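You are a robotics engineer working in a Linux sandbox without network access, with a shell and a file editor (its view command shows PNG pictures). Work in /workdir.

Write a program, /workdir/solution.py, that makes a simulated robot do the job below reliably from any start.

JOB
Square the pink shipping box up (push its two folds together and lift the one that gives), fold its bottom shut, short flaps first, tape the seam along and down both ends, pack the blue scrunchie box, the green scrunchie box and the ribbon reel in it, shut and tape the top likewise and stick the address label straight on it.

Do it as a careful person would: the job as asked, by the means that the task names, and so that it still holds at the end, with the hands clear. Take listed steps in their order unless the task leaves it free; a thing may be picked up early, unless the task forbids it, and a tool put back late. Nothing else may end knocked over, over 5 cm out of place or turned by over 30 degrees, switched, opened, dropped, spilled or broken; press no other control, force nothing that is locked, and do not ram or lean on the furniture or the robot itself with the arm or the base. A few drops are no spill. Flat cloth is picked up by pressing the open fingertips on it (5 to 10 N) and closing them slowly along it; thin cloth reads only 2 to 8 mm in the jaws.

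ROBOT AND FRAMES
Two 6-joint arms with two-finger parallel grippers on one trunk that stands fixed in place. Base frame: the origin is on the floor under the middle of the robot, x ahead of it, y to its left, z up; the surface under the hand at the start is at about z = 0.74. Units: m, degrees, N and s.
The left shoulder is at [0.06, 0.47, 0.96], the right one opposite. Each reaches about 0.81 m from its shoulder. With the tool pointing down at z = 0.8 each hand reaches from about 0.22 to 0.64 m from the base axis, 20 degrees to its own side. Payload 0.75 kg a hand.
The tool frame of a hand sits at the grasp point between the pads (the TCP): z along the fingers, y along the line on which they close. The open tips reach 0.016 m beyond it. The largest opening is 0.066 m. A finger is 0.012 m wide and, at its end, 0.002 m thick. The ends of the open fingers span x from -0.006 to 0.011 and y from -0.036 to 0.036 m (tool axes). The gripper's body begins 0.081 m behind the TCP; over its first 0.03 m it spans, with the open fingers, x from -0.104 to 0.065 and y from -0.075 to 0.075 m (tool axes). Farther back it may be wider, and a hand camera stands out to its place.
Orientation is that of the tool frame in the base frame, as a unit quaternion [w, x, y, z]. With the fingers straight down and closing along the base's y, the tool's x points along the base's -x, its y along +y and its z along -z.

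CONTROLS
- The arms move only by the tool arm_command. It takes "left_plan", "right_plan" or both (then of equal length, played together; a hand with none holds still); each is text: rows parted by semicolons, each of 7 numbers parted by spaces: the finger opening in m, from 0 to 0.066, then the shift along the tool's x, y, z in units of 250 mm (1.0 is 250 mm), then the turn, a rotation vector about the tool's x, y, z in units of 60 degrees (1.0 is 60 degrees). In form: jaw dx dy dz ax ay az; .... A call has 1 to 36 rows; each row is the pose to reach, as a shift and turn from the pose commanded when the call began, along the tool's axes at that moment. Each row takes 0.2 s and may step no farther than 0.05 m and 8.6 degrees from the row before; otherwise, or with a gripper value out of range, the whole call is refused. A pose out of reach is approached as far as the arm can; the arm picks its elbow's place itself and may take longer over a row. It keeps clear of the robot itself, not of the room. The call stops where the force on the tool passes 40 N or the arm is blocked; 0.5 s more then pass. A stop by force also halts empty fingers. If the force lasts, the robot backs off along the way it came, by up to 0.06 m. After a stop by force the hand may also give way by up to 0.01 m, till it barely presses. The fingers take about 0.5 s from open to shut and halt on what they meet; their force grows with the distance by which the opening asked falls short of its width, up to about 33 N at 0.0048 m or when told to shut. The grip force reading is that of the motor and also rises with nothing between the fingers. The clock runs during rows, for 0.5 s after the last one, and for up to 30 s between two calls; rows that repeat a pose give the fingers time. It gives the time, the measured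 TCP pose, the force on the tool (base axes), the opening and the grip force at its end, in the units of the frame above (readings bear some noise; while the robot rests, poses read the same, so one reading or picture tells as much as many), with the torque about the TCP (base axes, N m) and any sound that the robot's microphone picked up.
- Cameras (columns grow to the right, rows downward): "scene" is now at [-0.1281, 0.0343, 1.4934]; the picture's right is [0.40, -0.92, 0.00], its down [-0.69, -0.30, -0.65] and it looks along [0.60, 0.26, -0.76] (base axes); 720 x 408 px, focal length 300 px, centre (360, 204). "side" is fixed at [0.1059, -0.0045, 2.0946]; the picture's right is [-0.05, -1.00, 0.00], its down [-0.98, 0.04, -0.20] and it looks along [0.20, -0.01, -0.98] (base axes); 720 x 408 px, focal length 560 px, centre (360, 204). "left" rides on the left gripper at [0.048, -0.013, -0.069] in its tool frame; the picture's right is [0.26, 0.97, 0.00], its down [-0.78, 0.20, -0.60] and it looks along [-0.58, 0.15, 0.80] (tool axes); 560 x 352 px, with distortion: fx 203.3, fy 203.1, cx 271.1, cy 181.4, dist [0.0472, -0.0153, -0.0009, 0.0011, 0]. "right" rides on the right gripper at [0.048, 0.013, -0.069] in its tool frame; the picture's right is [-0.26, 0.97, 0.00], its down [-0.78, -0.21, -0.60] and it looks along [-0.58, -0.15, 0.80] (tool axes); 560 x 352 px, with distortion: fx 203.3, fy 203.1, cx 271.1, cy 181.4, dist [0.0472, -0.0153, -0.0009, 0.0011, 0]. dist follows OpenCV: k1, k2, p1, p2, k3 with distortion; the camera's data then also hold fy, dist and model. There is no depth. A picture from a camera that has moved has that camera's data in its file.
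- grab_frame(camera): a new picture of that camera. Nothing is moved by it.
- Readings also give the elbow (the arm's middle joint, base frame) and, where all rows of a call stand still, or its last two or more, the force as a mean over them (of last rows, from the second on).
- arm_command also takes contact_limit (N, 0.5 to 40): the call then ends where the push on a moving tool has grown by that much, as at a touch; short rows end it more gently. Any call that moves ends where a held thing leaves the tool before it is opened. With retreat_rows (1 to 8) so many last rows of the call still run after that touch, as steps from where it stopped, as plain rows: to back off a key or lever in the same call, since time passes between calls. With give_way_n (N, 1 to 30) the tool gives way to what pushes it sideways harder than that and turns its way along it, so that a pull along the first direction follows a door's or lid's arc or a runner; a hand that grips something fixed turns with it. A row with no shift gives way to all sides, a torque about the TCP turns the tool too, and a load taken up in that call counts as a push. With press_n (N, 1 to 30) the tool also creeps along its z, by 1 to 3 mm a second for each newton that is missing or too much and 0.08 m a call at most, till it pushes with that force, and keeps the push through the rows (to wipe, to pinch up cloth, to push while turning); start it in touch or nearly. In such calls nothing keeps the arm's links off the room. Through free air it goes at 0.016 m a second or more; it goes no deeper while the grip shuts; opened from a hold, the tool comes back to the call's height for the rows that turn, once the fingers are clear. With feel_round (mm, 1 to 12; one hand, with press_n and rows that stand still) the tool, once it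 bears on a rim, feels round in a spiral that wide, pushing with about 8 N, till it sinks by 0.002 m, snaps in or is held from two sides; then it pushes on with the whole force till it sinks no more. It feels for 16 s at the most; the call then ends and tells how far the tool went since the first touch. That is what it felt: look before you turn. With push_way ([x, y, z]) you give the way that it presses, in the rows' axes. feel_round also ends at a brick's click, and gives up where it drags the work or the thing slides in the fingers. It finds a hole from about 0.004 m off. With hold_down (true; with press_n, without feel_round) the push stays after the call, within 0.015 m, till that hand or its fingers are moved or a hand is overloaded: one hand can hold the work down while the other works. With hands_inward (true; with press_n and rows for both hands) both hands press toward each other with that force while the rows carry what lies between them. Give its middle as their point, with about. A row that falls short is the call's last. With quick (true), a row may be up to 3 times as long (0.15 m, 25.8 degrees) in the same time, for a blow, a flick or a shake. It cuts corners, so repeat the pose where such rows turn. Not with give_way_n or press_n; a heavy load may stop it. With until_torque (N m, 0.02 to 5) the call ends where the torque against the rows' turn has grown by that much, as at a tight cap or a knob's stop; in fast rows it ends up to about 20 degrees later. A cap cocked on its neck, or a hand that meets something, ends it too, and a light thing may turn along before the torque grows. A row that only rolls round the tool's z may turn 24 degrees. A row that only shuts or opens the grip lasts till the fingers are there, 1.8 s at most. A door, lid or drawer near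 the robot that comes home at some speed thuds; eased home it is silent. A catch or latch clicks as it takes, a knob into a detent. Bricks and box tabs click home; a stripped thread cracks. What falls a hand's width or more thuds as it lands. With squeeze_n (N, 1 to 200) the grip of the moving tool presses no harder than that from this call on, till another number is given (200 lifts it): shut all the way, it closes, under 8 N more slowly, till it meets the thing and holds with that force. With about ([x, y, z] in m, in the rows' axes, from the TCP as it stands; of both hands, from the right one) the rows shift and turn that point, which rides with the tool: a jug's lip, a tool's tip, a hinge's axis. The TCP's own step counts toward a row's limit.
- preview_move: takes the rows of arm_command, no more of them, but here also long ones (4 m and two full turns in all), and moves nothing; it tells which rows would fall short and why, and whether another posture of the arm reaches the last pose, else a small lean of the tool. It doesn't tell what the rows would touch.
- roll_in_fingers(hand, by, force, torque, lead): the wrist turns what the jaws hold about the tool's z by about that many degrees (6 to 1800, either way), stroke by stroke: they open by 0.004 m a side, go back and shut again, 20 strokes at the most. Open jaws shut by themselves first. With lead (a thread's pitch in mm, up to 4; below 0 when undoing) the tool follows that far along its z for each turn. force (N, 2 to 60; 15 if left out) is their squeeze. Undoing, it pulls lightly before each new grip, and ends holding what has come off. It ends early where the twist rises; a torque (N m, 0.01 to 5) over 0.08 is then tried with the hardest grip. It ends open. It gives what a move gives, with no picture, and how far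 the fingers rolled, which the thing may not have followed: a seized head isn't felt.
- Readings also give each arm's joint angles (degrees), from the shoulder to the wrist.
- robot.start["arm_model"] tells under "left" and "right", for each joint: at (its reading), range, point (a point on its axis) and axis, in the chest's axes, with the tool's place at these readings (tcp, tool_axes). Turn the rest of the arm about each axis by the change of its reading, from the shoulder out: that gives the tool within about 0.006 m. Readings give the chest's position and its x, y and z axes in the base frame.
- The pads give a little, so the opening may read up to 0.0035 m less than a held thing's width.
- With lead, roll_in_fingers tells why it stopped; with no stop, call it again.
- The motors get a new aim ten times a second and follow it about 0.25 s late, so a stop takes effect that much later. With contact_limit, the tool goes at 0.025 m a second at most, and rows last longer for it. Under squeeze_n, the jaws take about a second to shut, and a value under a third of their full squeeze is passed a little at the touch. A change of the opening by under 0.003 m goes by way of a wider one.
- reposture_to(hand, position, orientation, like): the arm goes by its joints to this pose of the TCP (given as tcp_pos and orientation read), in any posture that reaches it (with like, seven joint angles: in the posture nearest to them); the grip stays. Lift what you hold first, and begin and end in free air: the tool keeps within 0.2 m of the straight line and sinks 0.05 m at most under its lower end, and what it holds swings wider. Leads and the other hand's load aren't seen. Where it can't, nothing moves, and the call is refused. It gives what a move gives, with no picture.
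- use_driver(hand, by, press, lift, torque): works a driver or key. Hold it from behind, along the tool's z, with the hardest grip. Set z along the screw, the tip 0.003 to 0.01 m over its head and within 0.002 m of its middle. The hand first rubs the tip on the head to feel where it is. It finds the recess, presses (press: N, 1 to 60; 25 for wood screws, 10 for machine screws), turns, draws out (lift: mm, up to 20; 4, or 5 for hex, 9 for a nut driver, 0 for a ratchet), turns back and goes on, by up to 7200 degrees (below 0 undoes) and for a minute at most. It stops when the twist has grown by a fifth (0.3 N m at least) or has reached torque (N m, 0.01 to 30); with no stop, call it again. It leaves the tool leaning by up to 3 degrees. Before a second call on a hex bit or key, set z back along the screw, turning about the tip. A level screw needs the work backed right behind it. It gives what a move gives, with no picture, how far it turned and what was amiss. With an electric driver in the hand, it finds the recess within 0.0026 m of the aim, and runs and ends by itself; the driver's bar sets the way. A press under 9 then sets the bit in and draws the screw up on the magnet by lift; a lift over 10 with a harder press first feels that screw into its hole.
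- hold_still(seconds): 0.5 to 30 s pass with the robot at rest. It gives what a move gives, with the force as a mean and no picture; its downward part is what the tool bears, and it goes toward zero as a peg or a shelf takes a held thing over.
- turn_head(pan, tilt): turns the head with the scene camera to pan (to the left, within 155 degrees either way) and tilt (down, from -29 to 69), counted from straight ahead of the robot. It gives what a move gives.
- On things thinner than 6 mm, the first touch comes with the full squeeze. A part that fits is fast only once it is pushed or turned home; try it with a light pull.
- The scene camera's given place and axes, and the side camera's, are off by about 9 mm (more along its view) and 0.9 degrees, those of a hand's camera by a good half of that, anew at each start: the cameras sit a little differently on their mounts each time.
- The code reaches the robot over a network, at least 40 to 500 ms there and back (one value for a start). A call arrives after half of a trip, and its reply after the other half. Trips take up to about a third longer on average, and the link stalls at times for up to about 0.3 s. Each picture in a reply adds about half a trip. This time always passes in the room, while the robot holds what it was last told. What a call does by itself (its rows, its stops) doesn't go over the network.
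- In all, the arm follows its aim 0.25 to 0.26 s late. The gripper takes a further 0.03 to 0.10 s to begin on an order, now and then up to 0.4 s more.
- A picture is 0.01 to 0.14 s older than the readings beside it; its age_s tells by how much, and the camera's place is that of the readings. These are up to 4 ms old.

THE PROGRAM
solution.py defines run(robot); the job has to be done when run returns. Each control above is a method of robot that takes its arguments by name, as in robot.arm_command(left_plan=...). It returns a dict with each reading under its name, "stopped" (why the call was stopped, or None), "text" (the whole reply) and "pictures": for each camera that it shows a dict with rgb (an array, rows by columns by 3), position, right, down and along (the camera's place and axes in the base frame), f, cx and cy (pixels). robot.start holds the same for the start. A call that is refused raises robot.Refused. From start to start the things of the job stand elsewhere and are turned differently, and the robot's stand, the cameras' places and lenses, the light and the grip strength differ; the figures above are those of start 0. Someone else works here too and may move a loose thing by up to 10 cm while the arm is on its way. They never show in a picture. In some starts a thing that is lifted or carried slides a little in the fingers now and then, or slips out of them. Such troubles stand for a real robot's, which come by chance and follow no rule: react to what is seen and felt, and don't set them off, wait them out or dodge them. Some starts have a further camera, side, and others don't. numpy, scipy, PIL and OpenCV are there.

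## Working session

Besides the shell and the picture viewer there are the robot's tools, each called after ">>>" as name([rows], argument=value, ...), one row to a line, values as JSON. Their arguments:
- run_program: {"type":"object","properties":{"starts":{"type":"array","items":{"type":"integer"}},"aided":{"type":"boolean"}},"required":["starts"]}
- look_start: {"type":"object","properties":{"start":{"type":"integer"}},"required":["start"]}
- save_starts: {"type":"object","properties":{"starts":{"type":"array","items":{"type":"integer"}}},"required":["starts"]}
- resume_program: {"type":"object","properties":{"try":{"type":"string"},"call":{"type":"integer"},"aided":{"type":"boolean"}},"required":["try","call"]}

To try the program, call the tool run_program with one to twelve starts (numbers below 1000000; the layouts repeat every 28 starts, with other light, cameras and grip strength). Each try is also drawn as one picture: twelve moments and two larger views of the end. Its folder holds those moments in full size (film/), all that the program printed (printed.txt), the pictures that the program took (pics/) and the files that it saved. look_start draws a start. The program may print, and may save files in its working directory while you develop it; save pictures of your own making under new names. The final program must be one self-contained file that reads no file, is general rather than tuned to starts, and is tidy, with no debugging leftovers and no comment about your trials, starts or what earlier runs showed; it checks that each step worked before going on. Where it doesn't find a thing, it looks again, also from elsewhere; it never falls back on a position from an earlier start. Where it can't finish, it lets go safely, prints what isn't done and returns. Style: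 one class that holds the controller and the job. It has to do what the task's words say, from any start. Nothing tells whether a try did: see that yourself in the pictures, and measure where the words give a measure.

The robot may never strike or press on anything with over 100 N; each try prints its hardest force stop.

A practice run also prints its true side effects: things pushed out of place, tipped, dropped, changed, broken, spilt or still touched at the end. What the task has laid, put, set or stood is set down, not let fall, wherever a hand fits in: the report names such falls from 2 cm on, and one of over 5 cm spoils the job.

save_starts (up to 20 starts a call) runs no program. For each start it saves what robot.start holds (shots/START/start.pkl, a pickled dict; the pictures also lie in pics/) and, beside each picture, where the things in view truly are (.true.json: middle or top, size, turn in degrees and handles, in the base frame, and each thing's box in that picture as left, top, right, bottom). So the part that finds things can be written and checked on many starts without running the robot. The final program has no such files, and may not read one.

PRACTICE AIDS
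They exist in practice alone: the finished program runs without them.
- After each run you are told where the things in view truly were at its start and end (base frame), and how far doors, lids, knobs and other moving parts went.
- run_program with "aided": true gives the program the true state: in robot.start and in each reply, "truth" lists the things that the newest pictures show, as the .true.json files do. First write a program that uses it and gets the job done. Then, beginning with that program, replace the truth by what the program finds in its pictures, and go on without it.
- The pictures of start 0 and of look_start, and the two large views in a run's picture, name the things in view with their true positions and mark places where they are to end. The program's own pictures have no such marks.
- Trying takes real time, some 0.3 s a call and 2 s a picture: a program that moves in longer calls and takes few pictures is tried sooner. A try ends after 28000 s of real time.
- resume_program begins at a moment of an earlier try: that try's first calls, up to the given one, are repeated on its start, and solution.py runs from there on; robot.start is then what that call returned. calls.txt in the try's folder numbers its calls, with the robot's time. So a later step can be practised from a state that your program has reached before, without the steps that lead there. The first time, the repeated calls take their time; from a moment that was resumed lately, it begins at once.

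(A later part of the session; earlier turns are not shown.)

```bash
cd /workdir/dev; cat p6_box.py p7_tape.py
```

```text
    # ------------------------------------------------------------------ squaring, folding and turning the box

    def short_flap_grips(self, place, over=0.0):
        """Poses of both hands on the upright short flaps of the box as it stands upside down."""
        c, e, t = vec(*place[:2], 0.962 + over), heading(place[2]), heading(place[2] + place[3])
        lean = np.interp(place[3], (27, 100), (20, 0))
        return (c - LONG / 2 * e, tool(sin(lean) * t - cos(lean) * UP, x=-t)), (c + LONG / 2 * e, tool(-UP, x=-t))

    def square(self, attempt):
        """Takes the box by its short flaps and bends its walls so far past square that they spring back to it."""
        if attempt:
            self.see_standing(doubt=2)
        self.jaw.update(left=0.03, right=0.03)
        self.bring(*self.short_flap_grips(self.box, 0.065))
        self.see_standing("scene", *HANDS)
        was = self.box
        self.both([self.short_flap_grips(was, over) for over in (0.05, 0)], speed=0.08)
        self.both([[(None, None, 0.0)] * 2] * 3)
        self.note("gripped %.1f %.1f" % (1e3 * self.width("left"), 1e3 * self.width("right")))
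        if not all(0.001 < self.width(hand) < 0.008 for hand in HANDS):
            raise Failed("the fingers missed the short flaps")
        places = [vec(*(was[:3] + min(1, 1.5 * part) * (SQUARE_PLACE - was[:3])), was[3] + part * (148 - was[3])) for part in np.linspace(0, 1, 7)]
        bent = self.both([self.short_flap_grips(place) for place in places[1:]], turn=30)
        if bent:
            self.wait(2.5 + 8 * attempt)
            self.note("bent")
            self.set_box((*SQUARE_PLACE, 90))
            self.both([self.short_flap_grips((*SQUARE_PLACE, angle)) for angle in (120, 93)], turn=30)
        self.both([[(None, None, 0.03)] * 2] * 3 + [[(self.aim(hand)[0] + 0.06 * UP,) for hand in HANDS]])
        self.see_standing("scene", *HANDS, doubt=2)
        if abs(self.box[3] - 90) > 5:
            raise Failed("the box is not square")

    def fold_short_flaps(self, seconds):
        """Bends both short flaps far into the box and holds them there, so that they stay down."""
        def poses(angle, radius, gap=0.0, push=0.0):
            c, e, n = self.frame()
            pair = []
            for inward in (e, -e):
                lean = np.interp(angle, (90, 150), (25, 8))
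                R = tool(sin(lean) * inward - cos(lean) * UP, x=-n)
                along, out = cos(angle) * UP + sin(angle) * inward, sin(angle) * UP - cos(angle) * inward
                tip = c - CARD * UP - 0.104 * inward + radius * along + (0.005 + gap) * out
                pair.append((tip - R @ TIP, R, 0.0, -push * out))
            return pair

        self.jaw.update(left=0.0, right=0.0)
        self.bring(*poses(0, 0.115, 0.02))
        self.both([poses(0, 0.095, 0.018), poses(0, 0.045, 0.014), poses(0, 0.045)])
        angles = np.linspace(18, 134 if self.upright else 143, 8)
        folded = self.both([poses(angle, np.interp(angle, (90, 143), (0.045, 0.04)), 0, 4) for angle in angles], speed=0.1)
        self.note("bent")
        if folded:
            self.wait(seconds)
            self.both([poses(110, 0.045), poses(85, 0.045), poses(70, 0.045, 0.02)], speed=0.1)
        self.flaps[1::2] = 80
        e = self.frame()[1]
        self.go(**{hand: (self.aim(hand)[0] + 0.06 * UP + 0.05 * MIRROR[hand] * e, None, None, FREE) for hand in HANDS})
        self.note("short flaps")
        if not folded:
            raise Failed("the short flaps do not fold")

    def long_flap_grip(self, side, angle, back=0.0):
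        """Pose of the left hand on the end of the far (side 1) or near (-1) long flap, folded in by angle."""
        c, e, n = self.frame()
        out = cos(angle) * UP - side * sin(angle) * n
        R = tool(cos(20) * e - sin(20) * out, x=-out)
        return c + side * SHORT / 2 * n - 0.085 * e + 0.048 * out - back * R[:, 2] - 0.002 * UP, R

    def take_long_flap(self, side):
        angle = self.flaps[1 + side]
        self.go(left=[(*self.long_flap_grip(side, angle, 0.05), 0.046 if angle else 0.03), self.long_flap_grip(side, angle)], speed=0.08)
        if not self.clasp("left", 0.001, 0.008):
            raise Failed("the fingers missed a long flap")

    def turn_long_flap(self, side):
        """Folds the held flap most of the way; if it jams, takes it back."""
        for angles in (np.maximum((15, 30), self.flaps[1 + side]), (45, 60, 73)):
            if not self.go(left=[self.long_flap_grip(side, angle) for angle in angles], turn=25) or np.linalg.norm(self.short("left")) > 0.02:
                self.note("jam")
                self.go(left=[self.long_flap_grip(side, self.flaps[1 + side])], turn=25)
                raise Failed("a long flap jams")
            self.note("long %d w%.1f" % (angles[-1], 1e3 * self.width("left")))
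        self.flaps[1 + side] = 38

    def shut(self, attempt):
        """Folds the short flaps, then the long ones, and leaves the left hand holding them down."""
        if attempt:
            self.see_standing(doubt=2)
        self.fold_short_flaps(24 if self.upright or attempt else 16)
        self.save("g%d" % self.upright)
        p, R = self.long_flap_grip(1, self.flaps[2], 0.07)
        self.park("right")
        self.jaw.update(left=0.03, right=OPEN)
        self.bring(left=(p + 0.03 * UP, R), raised=True)
        self.see_standing()
        self.take_long_flap(1)
        self.set_box((*TAPING_PLACE, self.box[3]))
        self.carry("left", "box", 0.001, [self.long_flap_grip(1, self.flaps[2])], speed=0.06, turn=15)
        c, e, n = self.frame()
        level = tool(-UP, x=n)
        self.bring(right=(c + 0.05 * n + 0.14 * UP, level))
        self.see_standing("scene", "right")
        c, e, n = self.frame()
        spot = c - 0.035 * n - level @ TIP
        self.go(right=[(spot + 0.11 * UP,), (spot + 0.04 * UP,)], speed=0.1)
        self.learn("right")
        self.go(right=[(spot - self.short("right") * (1, 1, 0) - 0.009 * UP,)], speed=0.05)
        self.note("pressed")
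        self.turn_long_flap(1)
        beyond = spot + 0.04 * e + 0.065 * n
        self.go(right=[(spot + 0.045 * UP,), (beyond + 0.045 * UP,), (beyond + 0.02 * UP,)], speed=0.1)
        clear = self.aim("left")[0] - 0.047 * e
        self.go(left=[(None, None, 0.012)] * 2 + [(clear,)], speed=0.1)
        self.go(left=[(clear - 0.008 * e + 0.04 * UP,), (*self.long_flap_grip(-1, self.flaps[0], 0.07), 0.03)], right=[(beyond - 0.001 * UP,)])
        self.take_long_flap(-1)
        self.turn_long_flap(-1)
        self.wait(4)
        self.go(left=[self.long_flap_grip(-1, 57), self.long_flap_grip(-1, 40), (None, None, 0.016), (None, None, 0.016),
                      self.long_flap_grip(-1, 40, 0.06)], turn=30)
        hold, slant = self.seam_hold()
        self.go(left=[(hold - 0.07 * e - 0.025 * n + 0.075 * UP, slant, OPEN), (hold - 0.025 * n + 0.07 * UP,)])
        self.go(left=[(hold - 0.014 * n + 0.04 * UP,), (hold + 0.012 * UP,), (hold,), (hold, None, None, -10 * UP)], speed=0.06)
        self.go(right=[(beyond + 0.04 * UP,), (beyond + 0.08 * UP + 0.05 * e - 0.03 * n, tool(-UP, x=n + 0.6 * e))])
        self.note("held")
        if abs(self.short("left")[2]) > 0.012:
            raise Failed("the long flaps do not lie shut")
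        self.flaps[:] = 90
        self.set_box(self.box)

    def seam_hold(self):
        """Pose of the open left hand with a fingertip on each shut long flap."""
        c, e, _ = self.frame()
        R = tool(cos(20) * e - sin(20) * UP, x=-UP)
        return c - 0.06 * e + 0.007 * UP - R @ TIP, R

    def turn_over(self, attempt):
        """Takes the box between both hands by its ends and stands it on its taped bottom."""
        def poses(middle, yaw, roll, gap=-0.002, push=11):
            e, down = heading(yaw), sin(roll) * heading(yaw + 90) - cos(roll) * UP
            pitch = (28 if roll < 90 else 40) * cos(roll)
            axes = [tool(cos(pitch) * inward + sin(pitch) * down, x=down) for inward in (e, -e)]
            return [(middle - (END + 0.0055 * abs(sin(pitch)) + gap) * inward - R @ TIP, R, OPEN, push * inward) for inward, R in zip((e, -e), axes)]

        def carry(way, **options):
            if not self.both(way, **options) or self.span() < LONG - 0.006:
                raise Failed("the box did not stay between the hands")
            self.note("carried %.0f" % (1e3 * self.span()))

        self.see_standing()
        self.jaw.update(dict.fromkeys(HANDS, OPEN))
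        self.bring(*poses(self.frame()[0] - 0.02 * UP, self.box[2], 0, 0.05, 0), raised=True)
        self.see_standing()
        start, yaw = self.frame()[0] - 0.062 * UP, self.box[2]
        self.both([poses(start, yaw, 0, gap, 0) for gap in (0.03, 0.012)], speed=0.08)
        self.learn(*HANDS)
        carry([poses(start, yaw, 0, 0, 0), poses(start, yaw, 0), poses(start + 0.02 * UP, yaw, 0)], speed=0.04)
        high, end = vec(0.36, -0.12, 0.92), vec(*PACKING_PLACE[:2], TABLE + 0.065)
        carry([poses(high, -80, roll) for roll in range(0, 181, 10)] + [poses(end + 0.025 * UP, PACKING_PLACE[2], 180)], speed=0.08, turn=30)
        carry([poses(end - 0.003 * UP, PACKING_PLACE[2], 180)], speed=0.03)
        self.both([poses(end + over * UP, PACKING_PLACE[2], 180, gap, 0) for over, gap in ((0, 0.003), (0, 0.02), (0.08, 0.06))], speed=0.06)
        self.upright, self.flaps[:] = True, 0
        self.set_box((*PACKING_PLACE, self.box[3]))
        self.park(*HANDS)
        self.see_standing(doubt=1.5)

    # ------------------------------------------------------------------ taping

    def gun_grip_at(self, place):
        """Pose of the right hand on the handle of a gun that lies at this place."""
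        u = heading(place[2])
        return vec(*place[:2], 0) + rz(place[2]) @ GUN_GRIP, tool(cos(GUN_PITCH) * u - sin(GUN_PITCH) * UP, x=-u)

    def gun_is_handy(self):
        place = self.things["gun"]
        p, R = self.gun_grip_at(place)
        poses = [(p - 0.06 * R[:, 2] + 0.06 * UP, R @ ry(-10)), (p, R), (p + 0.12 * UP, R @ ry(-20))]
        postures = [inverse("right", *pose, RAISED) for pose in poses]
        return (abs(wrap(place[2] - GUN_PLACE[2])) < 55 and place[0] > 0.31
                and all(q is not None and within_limits(q, 3) for q in postures))

    def way_to_fetch_gun(self):
        """Poses that take the gun's handle from above, and lay it down nearer and as far turned as the wrist allows."""
        place = self.things["gun"]
        out = unit((vec(*place[:2], 0) - SHOULDER["right"]) * (1, 1, 0))
        for share, tilt, flip in product((1, 0.6, 0.3, 0), (0, 12, 24, 34), (1, -1)):
            R = tool(sin(tilt) * out - cos(tilt) * UP, x=flip * heading(place[2]))
            turns = np.linspace(0, share * wrap(GUN_PLACE[2] - place[2], 360), 5)
            spots = [(place, 0.08, 0), (place, 0, 0), (place, 0.06, 0), *((GUN_PLACE, 0.06, turn) for turn in turns),
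                     (GUN_PLACE, 0.001, turns[-1])]
            way = [(vec(*at[:2], up) + rz(place[2] + turn) @ GUN_GRIP, rz(turn) @ R) for at, up, turn in spots]
            if self.fits("right", way, stretch=0.595) > -1:
                return way
        raise Spoilt("the tape gun lies out of reach")

    def fetch_gun(self):
        over, on, *way = self.way_to_fetch_gun()
        self.jaw["right"] = OPEN
        self.bring(right=over)
        if not self.go(right=on, speed=0.06) or not self.clasp("right", 0.017, 0.034):
            raise Failed("the fingers missed the tape gun's handle")
        self.carry("right", "tape gun", 0.015, way, speed=0.08, turn=24)
        self.grip("right", OPEN)
        self.shift("right", 0.08 * UP)
        self.park("right")
        self.survey("gun", hands=["right"])

    def take_gun(self, attempt):
        if attempt or "gun" not in self.walls:
            self.survey("gun", hands=["right"])
        for _ in range(3):
            if not self.gun_is_handy():
                self.fetch_gun()
        seen = self.things["gun"]
        p, R = self.gun_grip_at(seen)
        self.jaw["right"] = 0.05
        self.bring(right=(p - 0.06 * R[:, 2] + 0.06 * UP, R @ ry(-10)), raised=True)
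        if not self.confirm("gun", self.look("right")) or np.linalg.norm(self.things["gun"][:2] - seen[:2]) > 0.02:
            raise Failed("the tape gun is no longer where it was")
        self.err("gun")
        place = self.things["gun"]
        p, R = self.gun_grip_at(place)
        self.move("right", p - 0.045 * R[:, 2], R, speed=0.1)
        self.learn("right")
        if not self.move("right", p, speed=0.06) or not self.clasp("right", 0.019, 0.025):
            raise Failed("the fingers missed the tape gun's handle")
        self.gun_axes = R.T @ rz(place[2]) @ ry(3)
        if self.gun_home is None:
            self.gun_home = place
        body = np.vstack([*gun_handle((0, 0, 0)), gun_roll((0, 0, 0))[0][::3], ROLLER + 0.027 * UP, ROLLER - 0.027 * UP])
        self.carried["right"] = 0.3, self.gun_axes @ vec(0.07, 0.015, 0), (body - GUN_GRIP) @ self.gun_axes.T
        self.contact["right"] = self.gun_axes @ (ROLLER - GUN_GRIP)
        del self.walls["gun"]
        self.carry("right", "tape gun", 0.015, [(p + 0.02 * UP,), (p + 0.12 * UP, R @ ry(-20))], speed=0.08)

    def return_gun(self):
        """Lays the gun back where it first lay, unless it has left the hand."""
        p, R = self.gun_grip_at(self.gun_home)
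        self.bring(right=(p + 0.12 * UP, R @ ry(-20)), raised=True)
        if self.width("right") > 0.015:
            self.go(right=[(p + 0.02 * UP, R), (p + 0.001 * UP,)], speed=0.06)
            self.carried["right"] = None
            self.grip("right", 0.05)
            self.go(right=[(p - 0.05 * R[:, 2],), (p - 0.06 * R[:, 2] + 0.1 * UP, R @ ry(-15))])
            self.put_on_map("gun", self.gun_home)
        self.carried["right"], self.contact["right"] = None, TIP

    def gun_pose(self, along, height, lean, against=0.0, down=0.0):
        """Way point of the right hand that has the roller's middle this far along the seam and over the flaps,
        and pushes with it along the seam and down. The gun is turned off square only as far as the arm needs."""
        c, e, n = self.frame()
        square = np.column_stack([sin(lean) * e - cos(lean) * UP, cos(lean) * e + sin(lean) * UP, -n]) @ self.gun_axes.T
        for turn in range(10):
            R = rz(-turn * np.sign(along)) @ square
            p = c + along * e + (0.003 + height) * UP - R @ self.contact["right"]
            q = inverse("right", p, R, RAISED)
            if q is not None and q[2] > 28 and q[3] > 0 and within_limits(q - self.offset["right"], 2):
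                break
        return p, R, None, against * e - down * UP

    def see_held_gun(self):
        """Measures how the gun sits in the hand: it may have turned both ways, and slid along and across its handle."""
        view, (p, R) = self.look("scene"), self.here("right")

        def axes(slip):
            return self.gun_axes @ ry(slip[0]) @ rz(slip[1])

        def placed(points, slip):
            return p + slip[4:] + (points - GUN_GRIP + vec(slip[2], 0, slip[3])) @ (R @ axes(slip)).T

        terms = [(view, hue, lambda slip, shape=shape: [placed(solid, slip) for solid in shape((0, 0, 0))])
                 for hue, shape in ((red, gun_handle), (amber, gun_tape))]
        best, slip = np.zeros(2), None
        for turn, slide in ((0, 0), (-7, 0), (7, 0), (0, 0.01), (0, -0.01)):
            found, _, agree = fit(terms, (turn, 0, 0, slide, 0, 0, 0), (5, 1.2, 0.006, 0.005, 0.0025, 0.0025, 0.0025), (12, 8, 5, 3, 2))
            if agree.sum() > best.sum() + 0.05:
                best, slip = agree, found
            if best.min() > 0.5:
                break
        self.gun_note(slip, best, placed)
        if best.mean() > 0.3:
            self.contact["right"] = (placed(ROLLER, slip) - p) @ R
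            self.gun_axes = axes(slip)

    def steer(self, spots, speed):
        """Takes the roller through these spots (see gun_pose); after a stop it goes on without pushing."""
        way = [self.gun_pose(*spot) for spot in spots]
        for _ in range(3):
            if self.go(right=way, speed=speed, turn=15):
                return
            self.ease_off("right")
            if self.carried["right"] and self.width("right") < 0.015:
                self.carried["right"] = None
                return
            passed = np.argmin([np.linalg.norm(p - self.aim("right")[0]) for p, *_ in way])
            way, speed = [(p, R, None, FREE) for p, R, *_ in way[passed:]], 0.7 * speed
        raise Failed("the tape gun meets something")

    def roll(self, *spots, speed=0.035):
        """Steers the roller; true if tape is heard to come off the roll."""
        before = len(self.heard)
        self.steer(spots, speed)
        self.roll_note()
        if self.width("right") < 0.015:
            raise Failed("the tape gun has left the hand")
        return "rip" in self.heard[before:]

    def lift_gun(self):
        """Takes the gun off the box, wherever it is, and back past the left hand."""
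        (c, e, _), (p, R) = self.frame(), self.here("right")
        along, height = np.array([e, UP]) @ (p + R @ self.contact["right"] - c)
        if along < -END + 0.02 and height < 0.005:
            self.steer([(-END - 0.028, height, 56), (-END - 0.036, height + 0.013, 35), (-END - 0.032, 0.04, 20)], 0.035)
        else:
            out = along + 0.02 * (height < 0)
            self.steer([(out, height + 0.005, 15), (out, 0.05, 15)], 0.06)
        self.steer([(0, 0.06, 20), (0.1, 0.06, 10)][int(along > 0):], 0.08)

    def tape_right_end(self):
        """Rolls up the right end. The gun gives in the fingers, so the hand goes deeper till the tape takes."""
        self.roll((END + 0.038, 0.03, 10), (END + 0.034, -0.047, 10), speed=0.08)
        self.learn("right")
        for wall in END + vec(0.01, -0.002, -0.012):
            if self.roll((wall, -0.047, 10), (wall, -0.047, 10, -PUSH), (wall, -0.018, 10, -PUSH)):
                return self.roll((wall, -0.002, 10, -PUSH))
            self.roll((END + 0.03, -0.02, 10), (END + 0.03, -0.047, 10), speed=0.06)
        raise Failed("the tape does not take on the right end")

    def tape_seam(self, top):
        """Rolls along the seam and on past its end, as the roller may trail; halfway the left hand makes room."""
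        self.roll((END + 0.011, 0.016, 10), (END - 0.003, 0.015, 11), (END - 0.005, top + 0.001, 13, 0, PUSH), (0.028, top, 15, 0, PUSH))
        c, e, n = self.frame()
        slant = tool(0.65 * e - 0.55 * n - 0.52 * UP, x=-UP)
        spot = c - 0.05 * e + 0.056 * n + 0.003 * UP - slant @ TIP
        self.shift("left", 0.04 * UP)
        self.go(left=[(spot + 0.035 * UP, slant, 0.0)])
        self.go(left=[(spot + 0.012 * UP,), (spot,), (spot, None, None, -20 * UP)], speed=0.05)
        self.see_standing()
        self.roll((-0.06, top, 18, 0, PUSH), (-END + 0.005, top - 0.001, 20, 0, PUSH), (-END - 0.04, top, 20, 0, PUSH / 2))

    def tape_left_end(self):
        """Rolls down the left end, with the gun leant far over: so it presses harder, and its blade keeps off the box.
        True if the tape came this far in one piece."""
        self.roll((-END - 0.042, 0.008, 30), (-END - 0.034, 0.004, 52), (-END - 0.022, -0.005, 68))
        whole = "snap" not in self.heard
        for wall in -END + vec(-0.003, 0.007, 0.016):
            if self.roll((wall, -0.006, 76), (wall, -0.006, 76, PUSH), (wall, -0.018, 74, PUSH), (wall, -0.03, 71, PUSH),
                         (wall, -0.039, 68, PUSH), (wall - 0.006, -0.039, 67)):
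                break
            self.roll((-END - 0.022, -0.035, 66), (-END - 0.022, -0.002, 68))
        return whole

    def begin_tape(self, attempt):
        """With the left hand holding the flaps: takes the gun and starts the strip on the right end."""
        self.take_gun(attempt)
        with self.holding_gun():
            self.bring(right=self.gun_pose(END + 0.037, 0.055, 10), raised=True)
            self.see_held_gun()
            self.go(left=(None, None, None, -22 * UP))
            self.see_standing()
            self.save("t%d" % self.upright)
            self.tape_right_end()

    @contextmanager
    def holding_gun(self):
        """Puts the gun back where the work with it fails."""
        try:
            yield
        except Failed:
            self.lift_gun()
            self.return_gun()
            raise

    def tape_missing(self):
        """The parts of the box that are no yellower along their middle than beside it."""
        c, e, n = self.frame()
        self.jaw.update(dict.fromkeys(HANDS, OPEN))
        self.bring(*[(c - 0.18 * inward + 0.085 * UP, tool(cos(70) * inward - sin(70) * UP, x=-inward)) for inward in (e, -e)])
        views = {hand: self.look(hand) for hand in HANDS}
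        self.park(*HANDS)
        self.see_standing()
        c, e, n = self.frame()
        parts = {"seam": (self.look("scene"), c + np.outer(np.linspace(-0.09, 0.09, 19), e) + 0.004 * UP)}
        for hand in HANDS:
            parts[hand + " end"] = views[hand], c + MIRROR[hand] * END * e - np.outer(np.linspace(0.012, 0.03, 5), UP)

        def taped(view, line):
            blues = np.array([view.share(lambda r, b, light: b, line + aside * n) for aside in (-0.042, 0.042, -0.005, 0, 0.005)])
            return blues[:2].max(0) - blues[2:].mean(0) > 0.22

        log('   tape', *('%s %s' % (k, ''.join('%d' % x for x in taped(*part))) for k, part in parts.items()))
        return [name for name, part in parts.items() if taped(*part).mean() < 0.9]

    def hold_seam_anew(self):
        """Sets the left hand on the shut flaps again, and draws the box back to where it is taped."""
        self.see_standing(doubt=2)
        hold, slant = self.seam_hold()
        self.jaw["left"] = OPEN
        self.bring(left=(hold + 0.08 * UP, slant), raised=True)
        self.go(left=[(hold + 0.012 * UP,), (hold,), (hold, None, None, -12 * UP)], speed=0.06)
        self.set_box((*TAPING_PLACE, self.box[3]))
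        self.go(left=self.seam_hold(), speed=0.04, turn=10)

    def tape(self, attempt):
        """Lays one strip over the shut flaps and down both ends, and puts the gun back."""
        if attempt:
            self.hold_seam_anew()
        self.persist(self.begin_tape, ["right"])
        with self.holding_gun():
            self.heard = []
            self.tape_seam(0.006 - 0.002 * attempt)
            whole = self.tape_left_end()
        self.lift_gun()
        self.shift("left", 0.06 * UP)
        self.return_gun()
        missing = self.tape_missing()
        if missing:
            raise Failed("no tape is seen on the " + " and the ".join(missing))
        if not whole:
            raise Failed("the tape tore on the way")
```

```bash
cd /workdir/dev; cat p8_pack.py p9_job.py e44.py; cat all.sh; cat dry.py | head -80
```

```text
    # ------------------------------------------------------------------ packing and labelling

    def in_box(self, name):
        """Looks into the box; true if the item is there."""
        c, e, n = self.frame()
        self.bring(left=(c - 0.02 * e - 0.02 * n + 0.13 * UP, tool(0.3 * e - UP, x=-n)))
        spots = [c + along * e + across * n - 0.05 * UP for along, across in product(np.arange(-0.1, 0.1, 0.004), np.arange(-0.07, 0.07, 0.004))]
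        area = self.look("left").share(THINGS[name][4][0][0], np.array(spots)).sum() * 0.004**2
        self.note("area %.1f" % (1e4 * area))
        return area > 0.0005

    def lower_into_box(self, name):
        """Sets the held item in its place: the scrunchie boxes side by side, the reel on them between the short flaps."""
        along, across, floor, tilt = {"blue box": (0.04, 0.011, 0.748, 15), "green box": (-0.028, 0.011, 0.748, -7), "reel": (0, 0.025, 0.782, 4)}[name]

        def poses():
            c, e, n = self.frame()
            (p, R), (_, steep) = (self.item_grip(name, c + along * e + across * n, self.box[2] - 90, PACKING, angle) for angle in (tilt, tilt + 15))
            p = p + (floor - TABLE + 0.0007 * abs(tilt)) * UP
            return (vec(*p[:2], 0.97), steep), (vec(*p[:2], 0.9), R), (p + 0.02 * UP, R), (p, R)

        self.bring(left=poses()[0])
        self.see_standing()
        high, inside, low, down = poses()
        self.carry("left", name, 0.02, [high, inside], speed=0.06)
        self.learn("left")
        self.carry("left", name, 0.02, [low, down], speed=0.04)
        self.note("down")
        self.grip("left", 0.061)
        self.carried["left"] = None
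        self.go(left=[inside, high], speed=0.08)

    def pack(self, name, attempt):
        if attempt:
            self.see_standing()
            if self.in_box(name):
                return
        self.park("left")
        self.survey(name)
        if not self.packing_grips(name, self.things[name], 0.0):
            plan = self.plan_removal(name, 0)
            if plan:
                self.remove(name, *plan)
        grips = self.packing_grips(name, self.things[name], -0.005)
        if not grips:
            raise Failed(f"the {name} lies where it cannot be taken for packing")
        with self.holding("left", name, grips[0][1]):
            self.lower_into_box(name)
        if not self.in_box(name):
            raise Failed(f"the {name} is not in the box")
        self.items_note()

    def label_grip(self, middle, yaw, hold, back=0.0, roll=0.0):
        """Pose of the left hand on the near edge of a label that lies there. hold gives the side on which
        it is pinched, how steeply the fingers point down, and how far they are swung round."""
        side, pitch, swing = hold
        ahead, aside = heading(yaw), side * heading(yaw + 90)
        R = tool(cos(pitch) * ahead - sin(pitch) * UP, x=aside) @ rz(roll) @ ry(swing)
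        return middle - (PINCH[0] + back) * ahead + PINCH[1] * aside - R @ TIP, R

    def take_label(self, attempt):
        """Pinches the label's free edge and rocks it loose from its feeder; gives the hold (see label_grip)."""
        self.survey("label")
        seen = self.things["label"]
        self.jaw["left"] = 0.02
        ways = heading(seen[2]), heading(bearing(seen[:2] - SHOULDER["left"][:2]))
        self.inspect("left", "label", [(vec(*seen[:2], 0.9) - back * way, tool(0.2 * way - UP, x=-way)) for back in (0.085, 0.12) for way in ways])
        self.err("label")
        middle, yaw = vec(*self.things["label"][:2], 0.8155), self.things["label"][2]

        def room(hold):
            way = [self.label_grip(middle, yaw, hold, back, roll) for back, roll in ((0.035, 0), (0, 0), (0, 20), (0, -20))]
            return min(self.fits("left", way, ignore=["label"], stretch=0.59), 0.01)

        hold = max(((side, pitch, swing) for swing in (0, 15, -15, 30, -30) for pitch in (15, 25) for side in (1, -1)), key=room)
        log('hold',hold,room(hold))
        self.bring(left=self.label_grip(middle + 0.03 * UP, yaw, hold, 0.05))
        self.go(left=[self.label_grip(middle, yaw, hold, 0.035)], speed=0.08)
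        self.learn("left")
        middle = middle + (0, 0.003, -0.002, 0.005)[attempt % 4] * hold[0] * heading(yaw + 90)
        self.go(left=[self.label_grip(middle, yaw, hold)], speed=0.05)
        self.grip("left", 0)
        self.label_note("shut")
        middle = middle + self.short("left")[2] * UP

        def pinch(up, roll=0.0, back=0.0):
            return self.label_grip(middle + up * UP, yaw, hold, back, roll)

        for up, roll in ((0, 12), (0.001, -12), (-0.0015, 12), (0.002, 16), (0, -18), (-0.001, 20)):
            self.go(left=[pinch(up), pinch(up, roll), pinch(up), pinch(0)], speed=0.04, turn=15)
            self.label_note("rolled %d" % roll)
            level = self.tip("left")[2]
            self.go(left=[pinch(0.006)], speed=0.04)
            self.label_note("lifted %.1f" % (1e3 * (self.tip("left")[2] - level)))
            if self.tip("left")[2] > level + 0.002 and self.go(left=[pinch(0.012)], speed=0.04) and self.tip("left")[2] > level + 0.006:
                p, R = self.aim("left")
                self.carried["left"] = 0.0, TIP, (brick(*middle[:2], yaw, 0.06, 0.076, 0, p[2]) - p) @ R
                self.go(left=[pinch(0.03), pinch(0.07, back=0.05)], speed=0.06)
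                return hold
        self.go(left=[pinch(0), *[(None, None, 0.02)] * 3, pinch(0, back=0.04)], speed=0.05)
        raise Failed("the label does not come off its feeder")

    def see_label(self, middle, near, far):
        """Measures with the right hand's camera a label that is about here and along the box (see bent_label).
        Gives its middle, its yaw and the rise of its far part, or None."""
        view = self.look("right")
        fits = [fit([(view, white, lambda x: bent_label(x[:3], x[3], near, x[4]))], (*middle, self.box[2] + turn, rise),
                    (0.006, 0.006, 0.002, 8, 1 + np.ptp(far) / 3), (20, 12, 6, 3, 2)) for turn, rise in product((0, -15, 15), far)]
        x, _, agree = max(fits, key=lambda result: result[2][0])
        self.label_note("seen %s %s %.2f" % (f3(x[:3]), f1(x[3:]), agree[0]))
        return (x[:3], *x[3:]) if agree[0] > 0.3 else None

    def stick_label(self, attempt):
        """Lays the label square on the near flap and presses it down."""
        self.pinch = self.pinch or self.take_label(attempt)
        side, _, swing = self.pinch
        hold = side, 45, swing
        self.save("l")
        self.see_standing()
        c, e, n = self.frame()
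        middle, yaw = c - 0.033 * n + CARD * UP, self.box[2]
        lookout = middle + 0.085 * e + 0.1 * UP, tool(-0.15 * e - UP, x=e), OPEN
        slant = tool(-0.7 * e - UP, x=e)

        def tip(along, over, jaw=None, push=0):
            return middle + along * e + (0.002 + over) * UP - slant @ TIP, slant, jaw, -push * UP

        def press(along, jaw):
            return [tip(along, 0.008, jaw), tip(along, 0), tip(along, 0, push=10), tip(along, 0, push=10), tip(along, 0), tip(along, 0.008)]

        self.jaw["right"] = OPEN
        self.bring(left=self.label_grip(middle + 0.07 * UP, yaw, hold))
        self.go(left=[self.label_grip(middle + 0.03 * UP, yaw, hold)], speed=0.08)
        self.learn("left")
        self.bring(right=lookout)
        held = middle + 0.027 * UP + self.short("left")
        seen = self.see_label(held, 45, (-25, 0, 25))
        if not seen or seen[2] > 25:
            self.go(right=[tip(0.006, 0.075, 0.04), tip(0.006, 0.024), tip(0.006, 0.024), tip(0.012, 0.06), lookout], speed=0.06)
            seen = self.see_label(held, 45, (-25, 0, 25))
        if not seen and self.width("left") < 0.00015:
            self.pinch = None
            raise Failed("the label is not in the fingers")
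        seen = seen or (held, yaw, 0)
        turn = yaw - seen[1]
        aim = middle - rz(turn) @ (seen[0] - held) * (1, 1, 0)
        drawn = 0.04 * (1 - cos(min(seen[2], 0))) * e
        self.go(left=[self.label_grip(aim + over * UP + part * drawn, yaw + turn, hold) for over, part in ((0.022, 1), (0.012, 0.4), (0.003, 0))], speed=0.03)
        self.label_note("laid")
        self.go(right=[tip(0.01, 0.05, 0.048), tip(0.01, 0.01), *press(0.02, 0.048), *press(0.004, 0.048)[:4]], speed=0.06)
        self.label_note("pressed")
        self.grip("left", 0.008)
        p, R = self.aim("left")
        back = self.label_grip(aim, yaw + turn, (side, 45, 0))[1][:, 2]
        self.go(left=[(p + 0.002 * UP - 0.03 * back,), (p + 0.02 * UP - 0.1 * back,)], speed=0.03)
        self.carried["left"] = None
        self.label_note("let go")
        self.park("left")
        self.go(right=[tip(0.004, 0), tip(0.004, 0.005), tip(-0.02, 0.005), *press(-0.02, 0.048)[1:]], speed=0.06)
        self.label_note("smoothed")
        self.go(right=[tip(-0.02, 0.012, 0.0)] + [(None,)] * 3 + [row for along in (-0.02, 0, 0.02) for row in press(along, 0.0)], speed=0.06)
        self.go(right=[lookout])
        seen = self.see_label(middle, 0, (0,))
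        self.park("right")
        if not seen:
            self.grip("left", 0)
            raise Failed("the label is not seen on the box")
        if abs(seen[1] - self.box[2]) > 8:
            raise Spoilt("the label does not sit straight on the box")

    # ------------------------------------------------------------------ the job

    def persist(self, step, hands=HANDS, tries=4):
        """Runs a step; where it fails, backs the hands off and tries again."""
        for attempt in range(tries):
            try:
                return step(attempt)
            except Failed as trouble:
                print(f"Try {attempt + 1}: {trouble}.")
                self.withdraw(*hands)
                if attempt == tries - 1 or isinstance(trouble, Spoilt):
                    raise

    def steps(self):
        return [("measuring the table", self.calibrate), ("opening the box", self.open_flat), ("standing it up", self.stand_up),
                ("squaring it", self.square), ("shutting its bottom", self.shut), ("taping its bottom", self.tape),
                ("turning it over", self.turn_over), *((f"packing the {name}", partial(self.pack, name)) for name in ITEMS),
                ("shutting its top", self.shut), ("taping its top", self.tape), ("labelling it", self.stick_label)]

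    def work(self):
        self.last = self.robot.turn_head(pan=-5, tilt=52)
        self.park(*HANDS)
        steps = self.steps()
        for done, (_, step) in enumerate(steps):
            try:
                self.persist(step)
            except (Failed, self.robot.Refused) as trouble:
                print(f"Stopped, as {trouble}. Not done: {', '.join(name for name, _ in steps[done:])}.")
                return
        print("The box is packed, taped and labelled.")
def main(robot): begin(robot).do()
#!/bin/bash
# all.sh N...: dry runs
for i in "$@"; do echo "-- $i: $(W=0.002 python3 dry.py $i 2>&1 | grep -a 'Unreach\|Error\|Failed\|dry ok\|CANNOT' | grep -av raise | cut -c1-110| tr '\n' '|')"; grep -a "TIGHT\|FAILED" ../tmp/dry/log.txt | grep -av "grip'\|_gun\|label" | awk '$4<-4 || $1=="FAILED"' | cut -c1-150 ; done
"""dry.py START [RUN CK]: runs ../solution.py on an ideal robot (frozen pictures and truth), to catch errors"""
import sys,pickle,runpy,os,numpy as np,json,glob
from scipy.spatial.transform import Rotation
os.environ['DRY']='1'; os.makedirs('/workdir/tmp/dry',exist_ok=True); os.chdir('/workdir/tmp/dry'); G=runpy.run_path('/workdir/solution.py')
S=pickle.load(open('/workdir/shots/%d/start.pkl'%(int(sys.argv[1])%28),'rb')); H=G['HANDS']
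sys.path.insert(0,'/workdir/dev'); from layouts import things
class M:
    class Refused(Exception): pass
    def __init__(s):
        s.off={h:np.zeros(6) for h in H}; s.t=0; s.truth=things(int(sys.argv[1])%28); s.pics=S['pictures']
        s.q={h:np.delete(S[h+'_joint angles'],2) for h in H}; s.pose={h:G['forward'](h,s.q[h]) for h in H}; s.jaw={h:0.066 for h in H}
        if len(sys.argv)>2:
            n,d=pickle.load(open('/workdir/runs/%s/ck_%s.pkl'%tuple(sys.argv[2:4]),'rb'))
            s.pose=dict(d['sent']); s.q={h:d['joints'][h].copy() for h in H}; s.jaw=dict(d['jaw']); s.truth=d['_truth']
            f=[x for x in sorted(glob.glob('/workdir/runs/%s/view_*_scene.pkl'%sys.argv[2])) if int(x[-13:-10])<=n+3]
            if f: s.pics=dict(s.pics,scene=pickle.load(open(f[-1],'rb'))['pic'])
        s.start=s.rep()
    def rep(s):
        r={'t':s.t,'stopped':None,'text':'','truth':s.truth}
        for h in H:
            p,R=s.pose[h]; q=G['inverse'](h,p,R,s.q[h])
            if q is None: print('ROBOT CANNOT REACH',h,p); q=s.q[h]
            s.q[h]=q; q=q+G['SAG']*G['joint_loads'](h,q); p,R=G['forward'](h,q); x,y,z,w=Rotation.from_matrix(R).as_quat()
            r.update({h+'_tcp_pos':list(p),h+'_orientation':[w,x,y,z],h+'_joint angles':list(np.insert(q,2,0)),h+'_gripper_width':max(s.jaw[h],float(os.environ.get('W',0))),h+'_wrist_force':[0,0,0],h+'_grip_force':0,h+'_torque':[0,0,0]})
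        return r
    def grab_frame(s,camera): return {'pictures':{camera:s.pics.get(camera,s.pics['scene'])},'text':'','stopped':None,'truth':s.truth}
    def arm_command(s,left_plan=None,right_plan=None,**k):
        for h,pl in(('left',left_plan),('right',right_plan)):
            if not pl: continue
            p,R=s.pose[h]; rows=np.array([[float(x) for x in r.split()] for r in pl.split(';')])
            for r in rows:
                s.pose[h]=(p+R@r[1:4]*0.25,R@G['turned'](r[4:]*60)); s.jaw[h]=r[0]; q=s.q[h]; s.rep()
                if np.abs(s.q[h]-q).max()>25: print('JOINT JUMP',h,q.round(),s.q[h].round())
        s.t+=0.2*len(rows)+0.5; return s.rep()
    def reposture_to(s,hand,position,orientation,like):
        w,x,y,z=orientation; s.pose[hand]=(np.array(position),Rotation.from_quat([x,y,z,w]).as_matrix()); s.q[hand]=np.delete(like,2); s.t+=2; return s.rep()
    def __getattr__(s,k): return lambda **kw:s.rep()
m=M(); G['run'](m); print('dry ok, t %.0f'%m.t)
```

```bash
cd /workdir/dev; cat dbg.py | head -150; cat ed.py; which pyflakes flake8 pylint pycodestyle black; python3 -c "import pyflakes" ; python3 --version
```

```text
import pickle, time, os, builtins
_LOG=[]
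def log(*a):
    if not _LOG: _LOG.append(open('log.txt','w'))
    builtins.print(*a,file=_LOG[0],flush=True)
def f3(v): return '['+' '.join('%.3f'%x for x in v)+']'
def f1(v): return '['+' '.join('%.1f'%x for x in v)+']'
def f0(v): return '['+' '.join('%.0f'%x for x in v)+']'
class Counted:
    def __init__(s,r,n=0): s._r=r; s.n=n; s.start=r.start; s.Refused=r.Refused; s.truth=r.start.get('truth'); s.known={}; s.take(s.truth,0)
    def take(s,truth,t):
        for x in truth or []:
            k=x['name']
            if k=='scrunchie box':
                near=[n for n in s.known if n.startswith(k)]; 
                if len(near)<2 and all(np.linalg.norm(vec(*s.known[n]['centre'])-x['centre'])>0.02 for n in near): k+=str(len(near))
                else: k=min(near,key=lambda n:np.linalg.norm(vec(*s.known[n]['centre'])-x['centre']))
            s.known[k]=x|{'t':t}
    def __getattr__(s,k):
        f=getattr(s._r,k)
        def g(**kw):
            s.n+=1
            try: o=f(**kw); s.reply=o
            except s.Refused as ex: log('#%d REFUSED'%s.n,k,str(ex)[:200]); raise
            if 'truth' in o: s.truth=o['truth']; s.take(s.truth,o.get('t'))
            return o
        return g
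class Dev(Packer):
    verbose=False
    def send(s,rows,options):
        ok=Packer.send(s,rows,options); s.trace(rows[0],ok)
        with open('forces.pkl','ab') as f:
            for h in rows[0]: pickle.dump(dict(n=s.robot.n,h=h,ok=ok,sent=s.sent[h],q=s.read_joints(h),aim=s.joints[h],off=s.offset[h],way=s.way[h],F=s.last[h+'_wrist_force'],T=s.last[h+'_torque'],w=s.width(h),carried=s.carried[h]),f)
        return ok
    def trace(s,hs,ok=True):
        r=s.last
        extra=[l for l in r['text'].split('\n') if l and not l.startswith(('t:','left_','right_','chest','head','left joints','right joints','truth','stops so far'))]
        for h in hs if s.verbose or not ok else ():
            p,R=s.aim(h); p2,R2=s.here(h)
            log('#%d t%.0f'%(s.robot.n,r['t']),h[0],f3(p),'e',f1((p2-p)*1e3),f1(turn_of(R2@R.T)),'F',f0(r[h+'_wrist_force']),'w%.1f'%(1e3*r[h+'_gripper_width']),'q',f0(s.read_joints(h)))
        if extra and not (len(extra)==1 and 'heard: rip' in extra[0] and 'thud' not in extra[0]): log('   #%d >>'%s.robot.n,' | '.join(extra)[:200])
    def look(s,camera):
        v=Packer.look(s,camera)
        pickle.dump(dict(name=camera,pic=s.robot.reply['pictures'][camera],joints=v.joints,error=s.error[camera].copy(),grey=v.grey,truth=s.robot.truth,known=s.robot.known,t=s.last['t'],things=dict(s.things),box=s.box,tools={h:s.here(h) for h in HANDS}),open('view_%03d_%s.pkl'%(s.robot.n,camera),'wb'))
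        return v
    def snap(s,*cams):
        for c in cams: r=s.robot.grab_frame(camera=c)
    def T(s,name):
        l=[t for t in s.robot.truth or [] if t['name']==name]; return l[0] if l else None
    def info(s,tag='',cam=None):
        if cam: s.snap(cam)
        o=[]
        for t in s.robot.truth or []:
            n=t['name']
            if n=='pink shipping box': o.append('BOX %s yaw %s tilt %s'%(f3(t['centre']),t['yaw'],t['tilt']))
            elif n.startswith('pink') and 'now' in t: o.append('%s=%g'%(n.split()[3][0].upper()+n.split()[4][0],t['now']+0.0)) if abs(t['now'])>0.15 and n[-9:] not in('back wall','ight wall') else None
        log('   #%d'%s.robot.n,tag,' '.join(sorted(o,key=lambda x:(len(x)<12,x[1],x))))
    def note(s,tag):
        s.info('%s t%.0f short %s %s'%(tag,s.last['t'],f0(s.short('left')*1e3),f0(s.short('right')*1e3)))
    def save(s,name,text=''):
        while os.path.exists('ck_%s.pkl'%name) and not DRY: name+='x'
        log('==',name,'call',s.robot.n,text)
        pickle.dump((s.robot.n,{k:v for k,v in s.__dict__.items() if k not in('robot','last')}|{'_truth':s.robot.truth,'_known':s.robot.known}),open('ck_%s.pkl'%name,'wb'))
    def err(s,*names):
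        K=s.robot.known; o=[]
        for n in names or s.things:
            p=s.things[n]
            c=[t for k,t in K.items() if k.startswith({'flat box':'pink shipping box','reel':'ribbon reel','gun':'red tape gun','label':'address label'}.get(n,'scrunchie box')) and (n!='flat box' or k=='pink shipping box')]
            if not c: continue
            t=min(c,key=lambda t:np.linalg.norm(vec(*t['centre'][:2])-p[:2])); q=vec(*t['centre'][:2])+(0.075*heading(t['yaw'])[:2] if n=='flat box' else 0)
            o.append('%s %s %.1f'%(n,f0(1e3*(p[:2]-q)),0 if n=='reel' else wrap(p[2]-t['yaw'],90)))
        log('   ERR',' | '.join(o))
    def remove(s,name,*a):
        log('remove',name,f3(s.things[name]),a[0],a[1][1:],f3(a[2]),'t%.0f'%s.last['t']); Packer.remove(s,name,*a)
    def confirm(s,name,view,*a):
        ok=Packer.confirm(s,name,view,*a); ok or log('confirm',name,ok); return ok
    def see_box(s,shape,guess,spread,cameras=('scene',)):
        V=[]; lk=s.look; s.look=lambda c:V.append(lk(c)) or V[-1]
        try: x=Packer.see_box(s,shape,guess,spread,cameras)
        finally: del s.look
        _,sd,ag=fit([(v,pink,shape) for v in V],x,spread,(2,))
        s.info('box %s %s ag %s'%(f3(x[:2]),f1(x[2:]),f0(ag*100))); return x
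    def tbox(s):
        b=s.T('pink shipping box')
        if not b: return None
        return vec(*b['centre'])+(-1 if s.upright else 1)*0.0765*heading(b['yaw']+90),heading(b['yaw']),heading(b['yaw']+90),b['yaw']
    def gun_note(s,slip,agree,placed):
        log('   gun slip',slip is not None and f1(slip[:2])+f0(1e3*slip[2:]),'ag',f0(100*agree),'gf%.0f'%s.last['right_grip_force'])
    def roll_note(s): s.G('L%s'%f0(1e3*s.short('left')))
    def G(s,tag=''):
        g=s.T('red tape gun'); t=s.tbox(); c,e,n=s.frame(); P=s.here('right'); m=np.array([e,n,UP])@(P[0]+P[1]@s.contact['right']-c-0.003*UP); o=''
        if g and t and g.get('handles'):
            F=np.array([t[1],t[2],UP]); ctr=F@(vec(*g['centre'])-t[0]*(1,1,0)-s.rim()*UP-0.003*UP); d=F@(vec(*g['centre'])-g['handles'][0])
            lean=np.degrees(np.arctan2(d[0],-d[2]))-10.8; u=vec(sin(lean),0,-cos(lean)); v=vec(cos(lean),0,sin(lean)); um=np.array([e,n,UP])@P[1]@s.gun_axes[:,0]
            sk=d[1]/np.linalg.norm(d); o='true %s lean %.0f/%.0f tilt %d box %.0f,%.0f,%.0f sk %.1f'%(f0(1e3*(ctr+0.141*u-0.051*v)),lean,np.degrees(np.arctan2(um[0],-um[2])),g['tilt'],1e3*e@(t[0]-c),1e3*n@(t[0]-c),wrap(t[3]-s.box[2],180),np.degrees(sk))
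        log('   #%d'%s.robot.n,tag,'at',f0(1e3*m[::2]),o,'w%.1f'%(1e3*s.width('right')),' '.join(re.findall(r'heard:(.*)',s.last['text'])).replace('rip,','r').replace('rip','r'))
    def items_note(s):
        t=s.tbox()
        if t: log('   items',*('%s %s %.0f/%.0f'%(x['name'][:3],f0(1e3*np.array([t[1],t[2],UP])@(x['centre']-t[0]*(1,1,0))),wrap(x['yaw']-t[3]-90,180),x['tilt']) for x in s.robot.truth if x['name'] in('scrunchie box','ribbon reel') and np.linalg.norm(x['centre']-t[0])<0.12))
    def label_note(s,tag):
        t=s.T('address label'); u=s.T('label feeder'); b=s.tbox()
        log('   #%d'%s.robot.n,tag,'e',f0(1e3*s.short('left')),'w%.1f'%(1e3*s.width('left')),t and (t['centre'],wrap(t['yaw']+90,180),t['tilt'],t['foot_top_z']),u and (u['centre'][:2],u['yaw']),b and b[3])
    def persist(s,step,hands=HANDS,tries=4):
        def logged(k):
            try: return step(k)
            except Failed as ex:
                import traceback; log('FAILED #%d t%.0f'%(s.robot.n,s.last['t']),ex,' < '.join('%s:%d'%(f.name,f.lineno) for f in traceback.extract_tb(ex.__traceback__)[:0:-1][:3])); s.snap('scene')
                if DRY: raise RuntimeError
                raise
        return Packer.persist(s,logged,hands,min(tries,TRIES))
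    def do(s,a=0,b=99):
        if not a: s.last=s.robot.turn_head(pan=-5,tilt=52); s.park(*HANDS)
        for k,(name,step) in list(enumerate(s.steps()))[a:b]:
            s.persist(step); s.save('s%d'%(k+1),'%s t%.0f'%(name,s.last['t']))
            if not k: s.err()
TRIES=3
def begin(robot,ck=None):
    s=Dev(Counted(robot))
    if ck:
        n,d=pickle.load(open('/workdir/runs/%s/ck_%s.pkl'%ck,'rb')); s.robot.n=n; s.__dict__.update(d); s.flaps=vec(*s.flaps); s.robot.known=d['_known']|s.robot.known
    return s

DRY=bool(os.environ.get('DRY'))
if DRY:
    Dev.sees_flat=lambda s,h:True; Dev.see_box=lambda s,sh,g,*a:vec(*g); Dev.calibrate=lambda s,k:s.take_stock(); Dev.confirm=lambda s,*a:True
    Dev.clasp=lambda s,h,a,b:s.grip(h,0) or True; Dev.carry=lambda s,h,n,t,w,**o:s.go(**{h:w},**o)
    _sv=Packer.survey; Dev.survey=lambda s,*n,**k:_sv(s,*n) if not s.things else None
    _k=[0]
    def _span(s): _k[0]+=1; return 0.3-0.006*_k[0] if 'flat box' in s.things else 0.217
    _rl=Packer.roll; Dev.roll=lambda s,*a,**k:_rl(s,*a,**k) or True; Dev.span=_span; Dev.width=lambda s,h:0.019 if s.carried[h] and h=='right' else Packer.width(s,h); _tm=Packer.tape_missing; Dev.tape_missing=lambda s:_tm(s) and []; _ib=Packer.in_box; Dev.in_box=lambda s,n:_ib(s,n) or True
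    Dev.see_label=lambda s,m,a,b:(m,s.box[2],0); Dev.see_held_gun=lambda s:None; _sh=Packer.short; Dev.short=lambda s,h:_sh(s,h)*(s.force[h] is FREE or not s.force[h].any())
    _sd=Packer.send
    def _send(s,rows,o):
        for h in rows[0]:
            worst=min((s.room(h,*forward(h,r[h][1]),r[h][3],('box','flat box','table')),i) for i,r in enumerate(rows))
            if worst[0]<0.002:
                import inspect; p,R=forward(h,rows[worst[1]][h][1]); W=s.walls; near=min(W,key=lambda k:1 if k in('box','flat box','table') else min(gap_to(w,p+hand_points(h,rows[worst[1]][h][3])@R.T).min() for w in W[k]))
                log('TIGHT',h,near,'%.0f'%(1e3*worst[0]),f3(p),[f.function for f in inspect.stack()[2:7] if f.function not in('go','move','travel','both','logged','persist')])
        return _sd(s,rows,o)
    Dev.send=_send

def run(robot):
    import traceback
    try: main(robot)
    except Exception as ex:
        if DRY: raise
        log('CRASH',repr(ex),' < '.join('%s:%d'%(f.name,f.lineno) for f in traceback.extract_tb(ex.__traceback__)[::-1]))
def sub(f,*pairs):
    s=open(f).read()
    for a,b in pairs:
        if s.count(a)!=1: print('!! NOT APPLIED',f,s.count(a),a[:70]); continue
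        s=s.replace(a,b)
    open(f,'w').write(s)
def between(f,a,b,new):
    s=open(f).read(); i=s.index(a); j=s.index(b,i) if b else len(s); open(f,'w').write(s[:i]+new+s[j:])
Python 3.13.15which: no pyflakes in (/usr/local/sbin:/usr/local/bin:/usr/sbin:/usr/bin:/sbin:/bin)
which: no flake8 in (/usr/local/sbin:/usr/local/bin:/usr/sbin:/usr/bin:/sbin:/bin)
which: no pylint in (/usr/local/sbin:/usr/local/bin:/usr/sbin:/usr/bin:/sbin:/bin)
which: no pycodestyle in (/usr/local/sbin:/usr/local/bin:/usr/sbin:/usr/bin:/sbin:/bin)
which: no black in (/usr/local/sbin:/usr/local/bin:/usr/sbin:/usr/bin:/sbin:/bin)
Traceback (most recent call last):
  File "<string>", line 1, in <module>
    import pyflakes
ModuleNotFoundError: No module named 'pyflakes'
```

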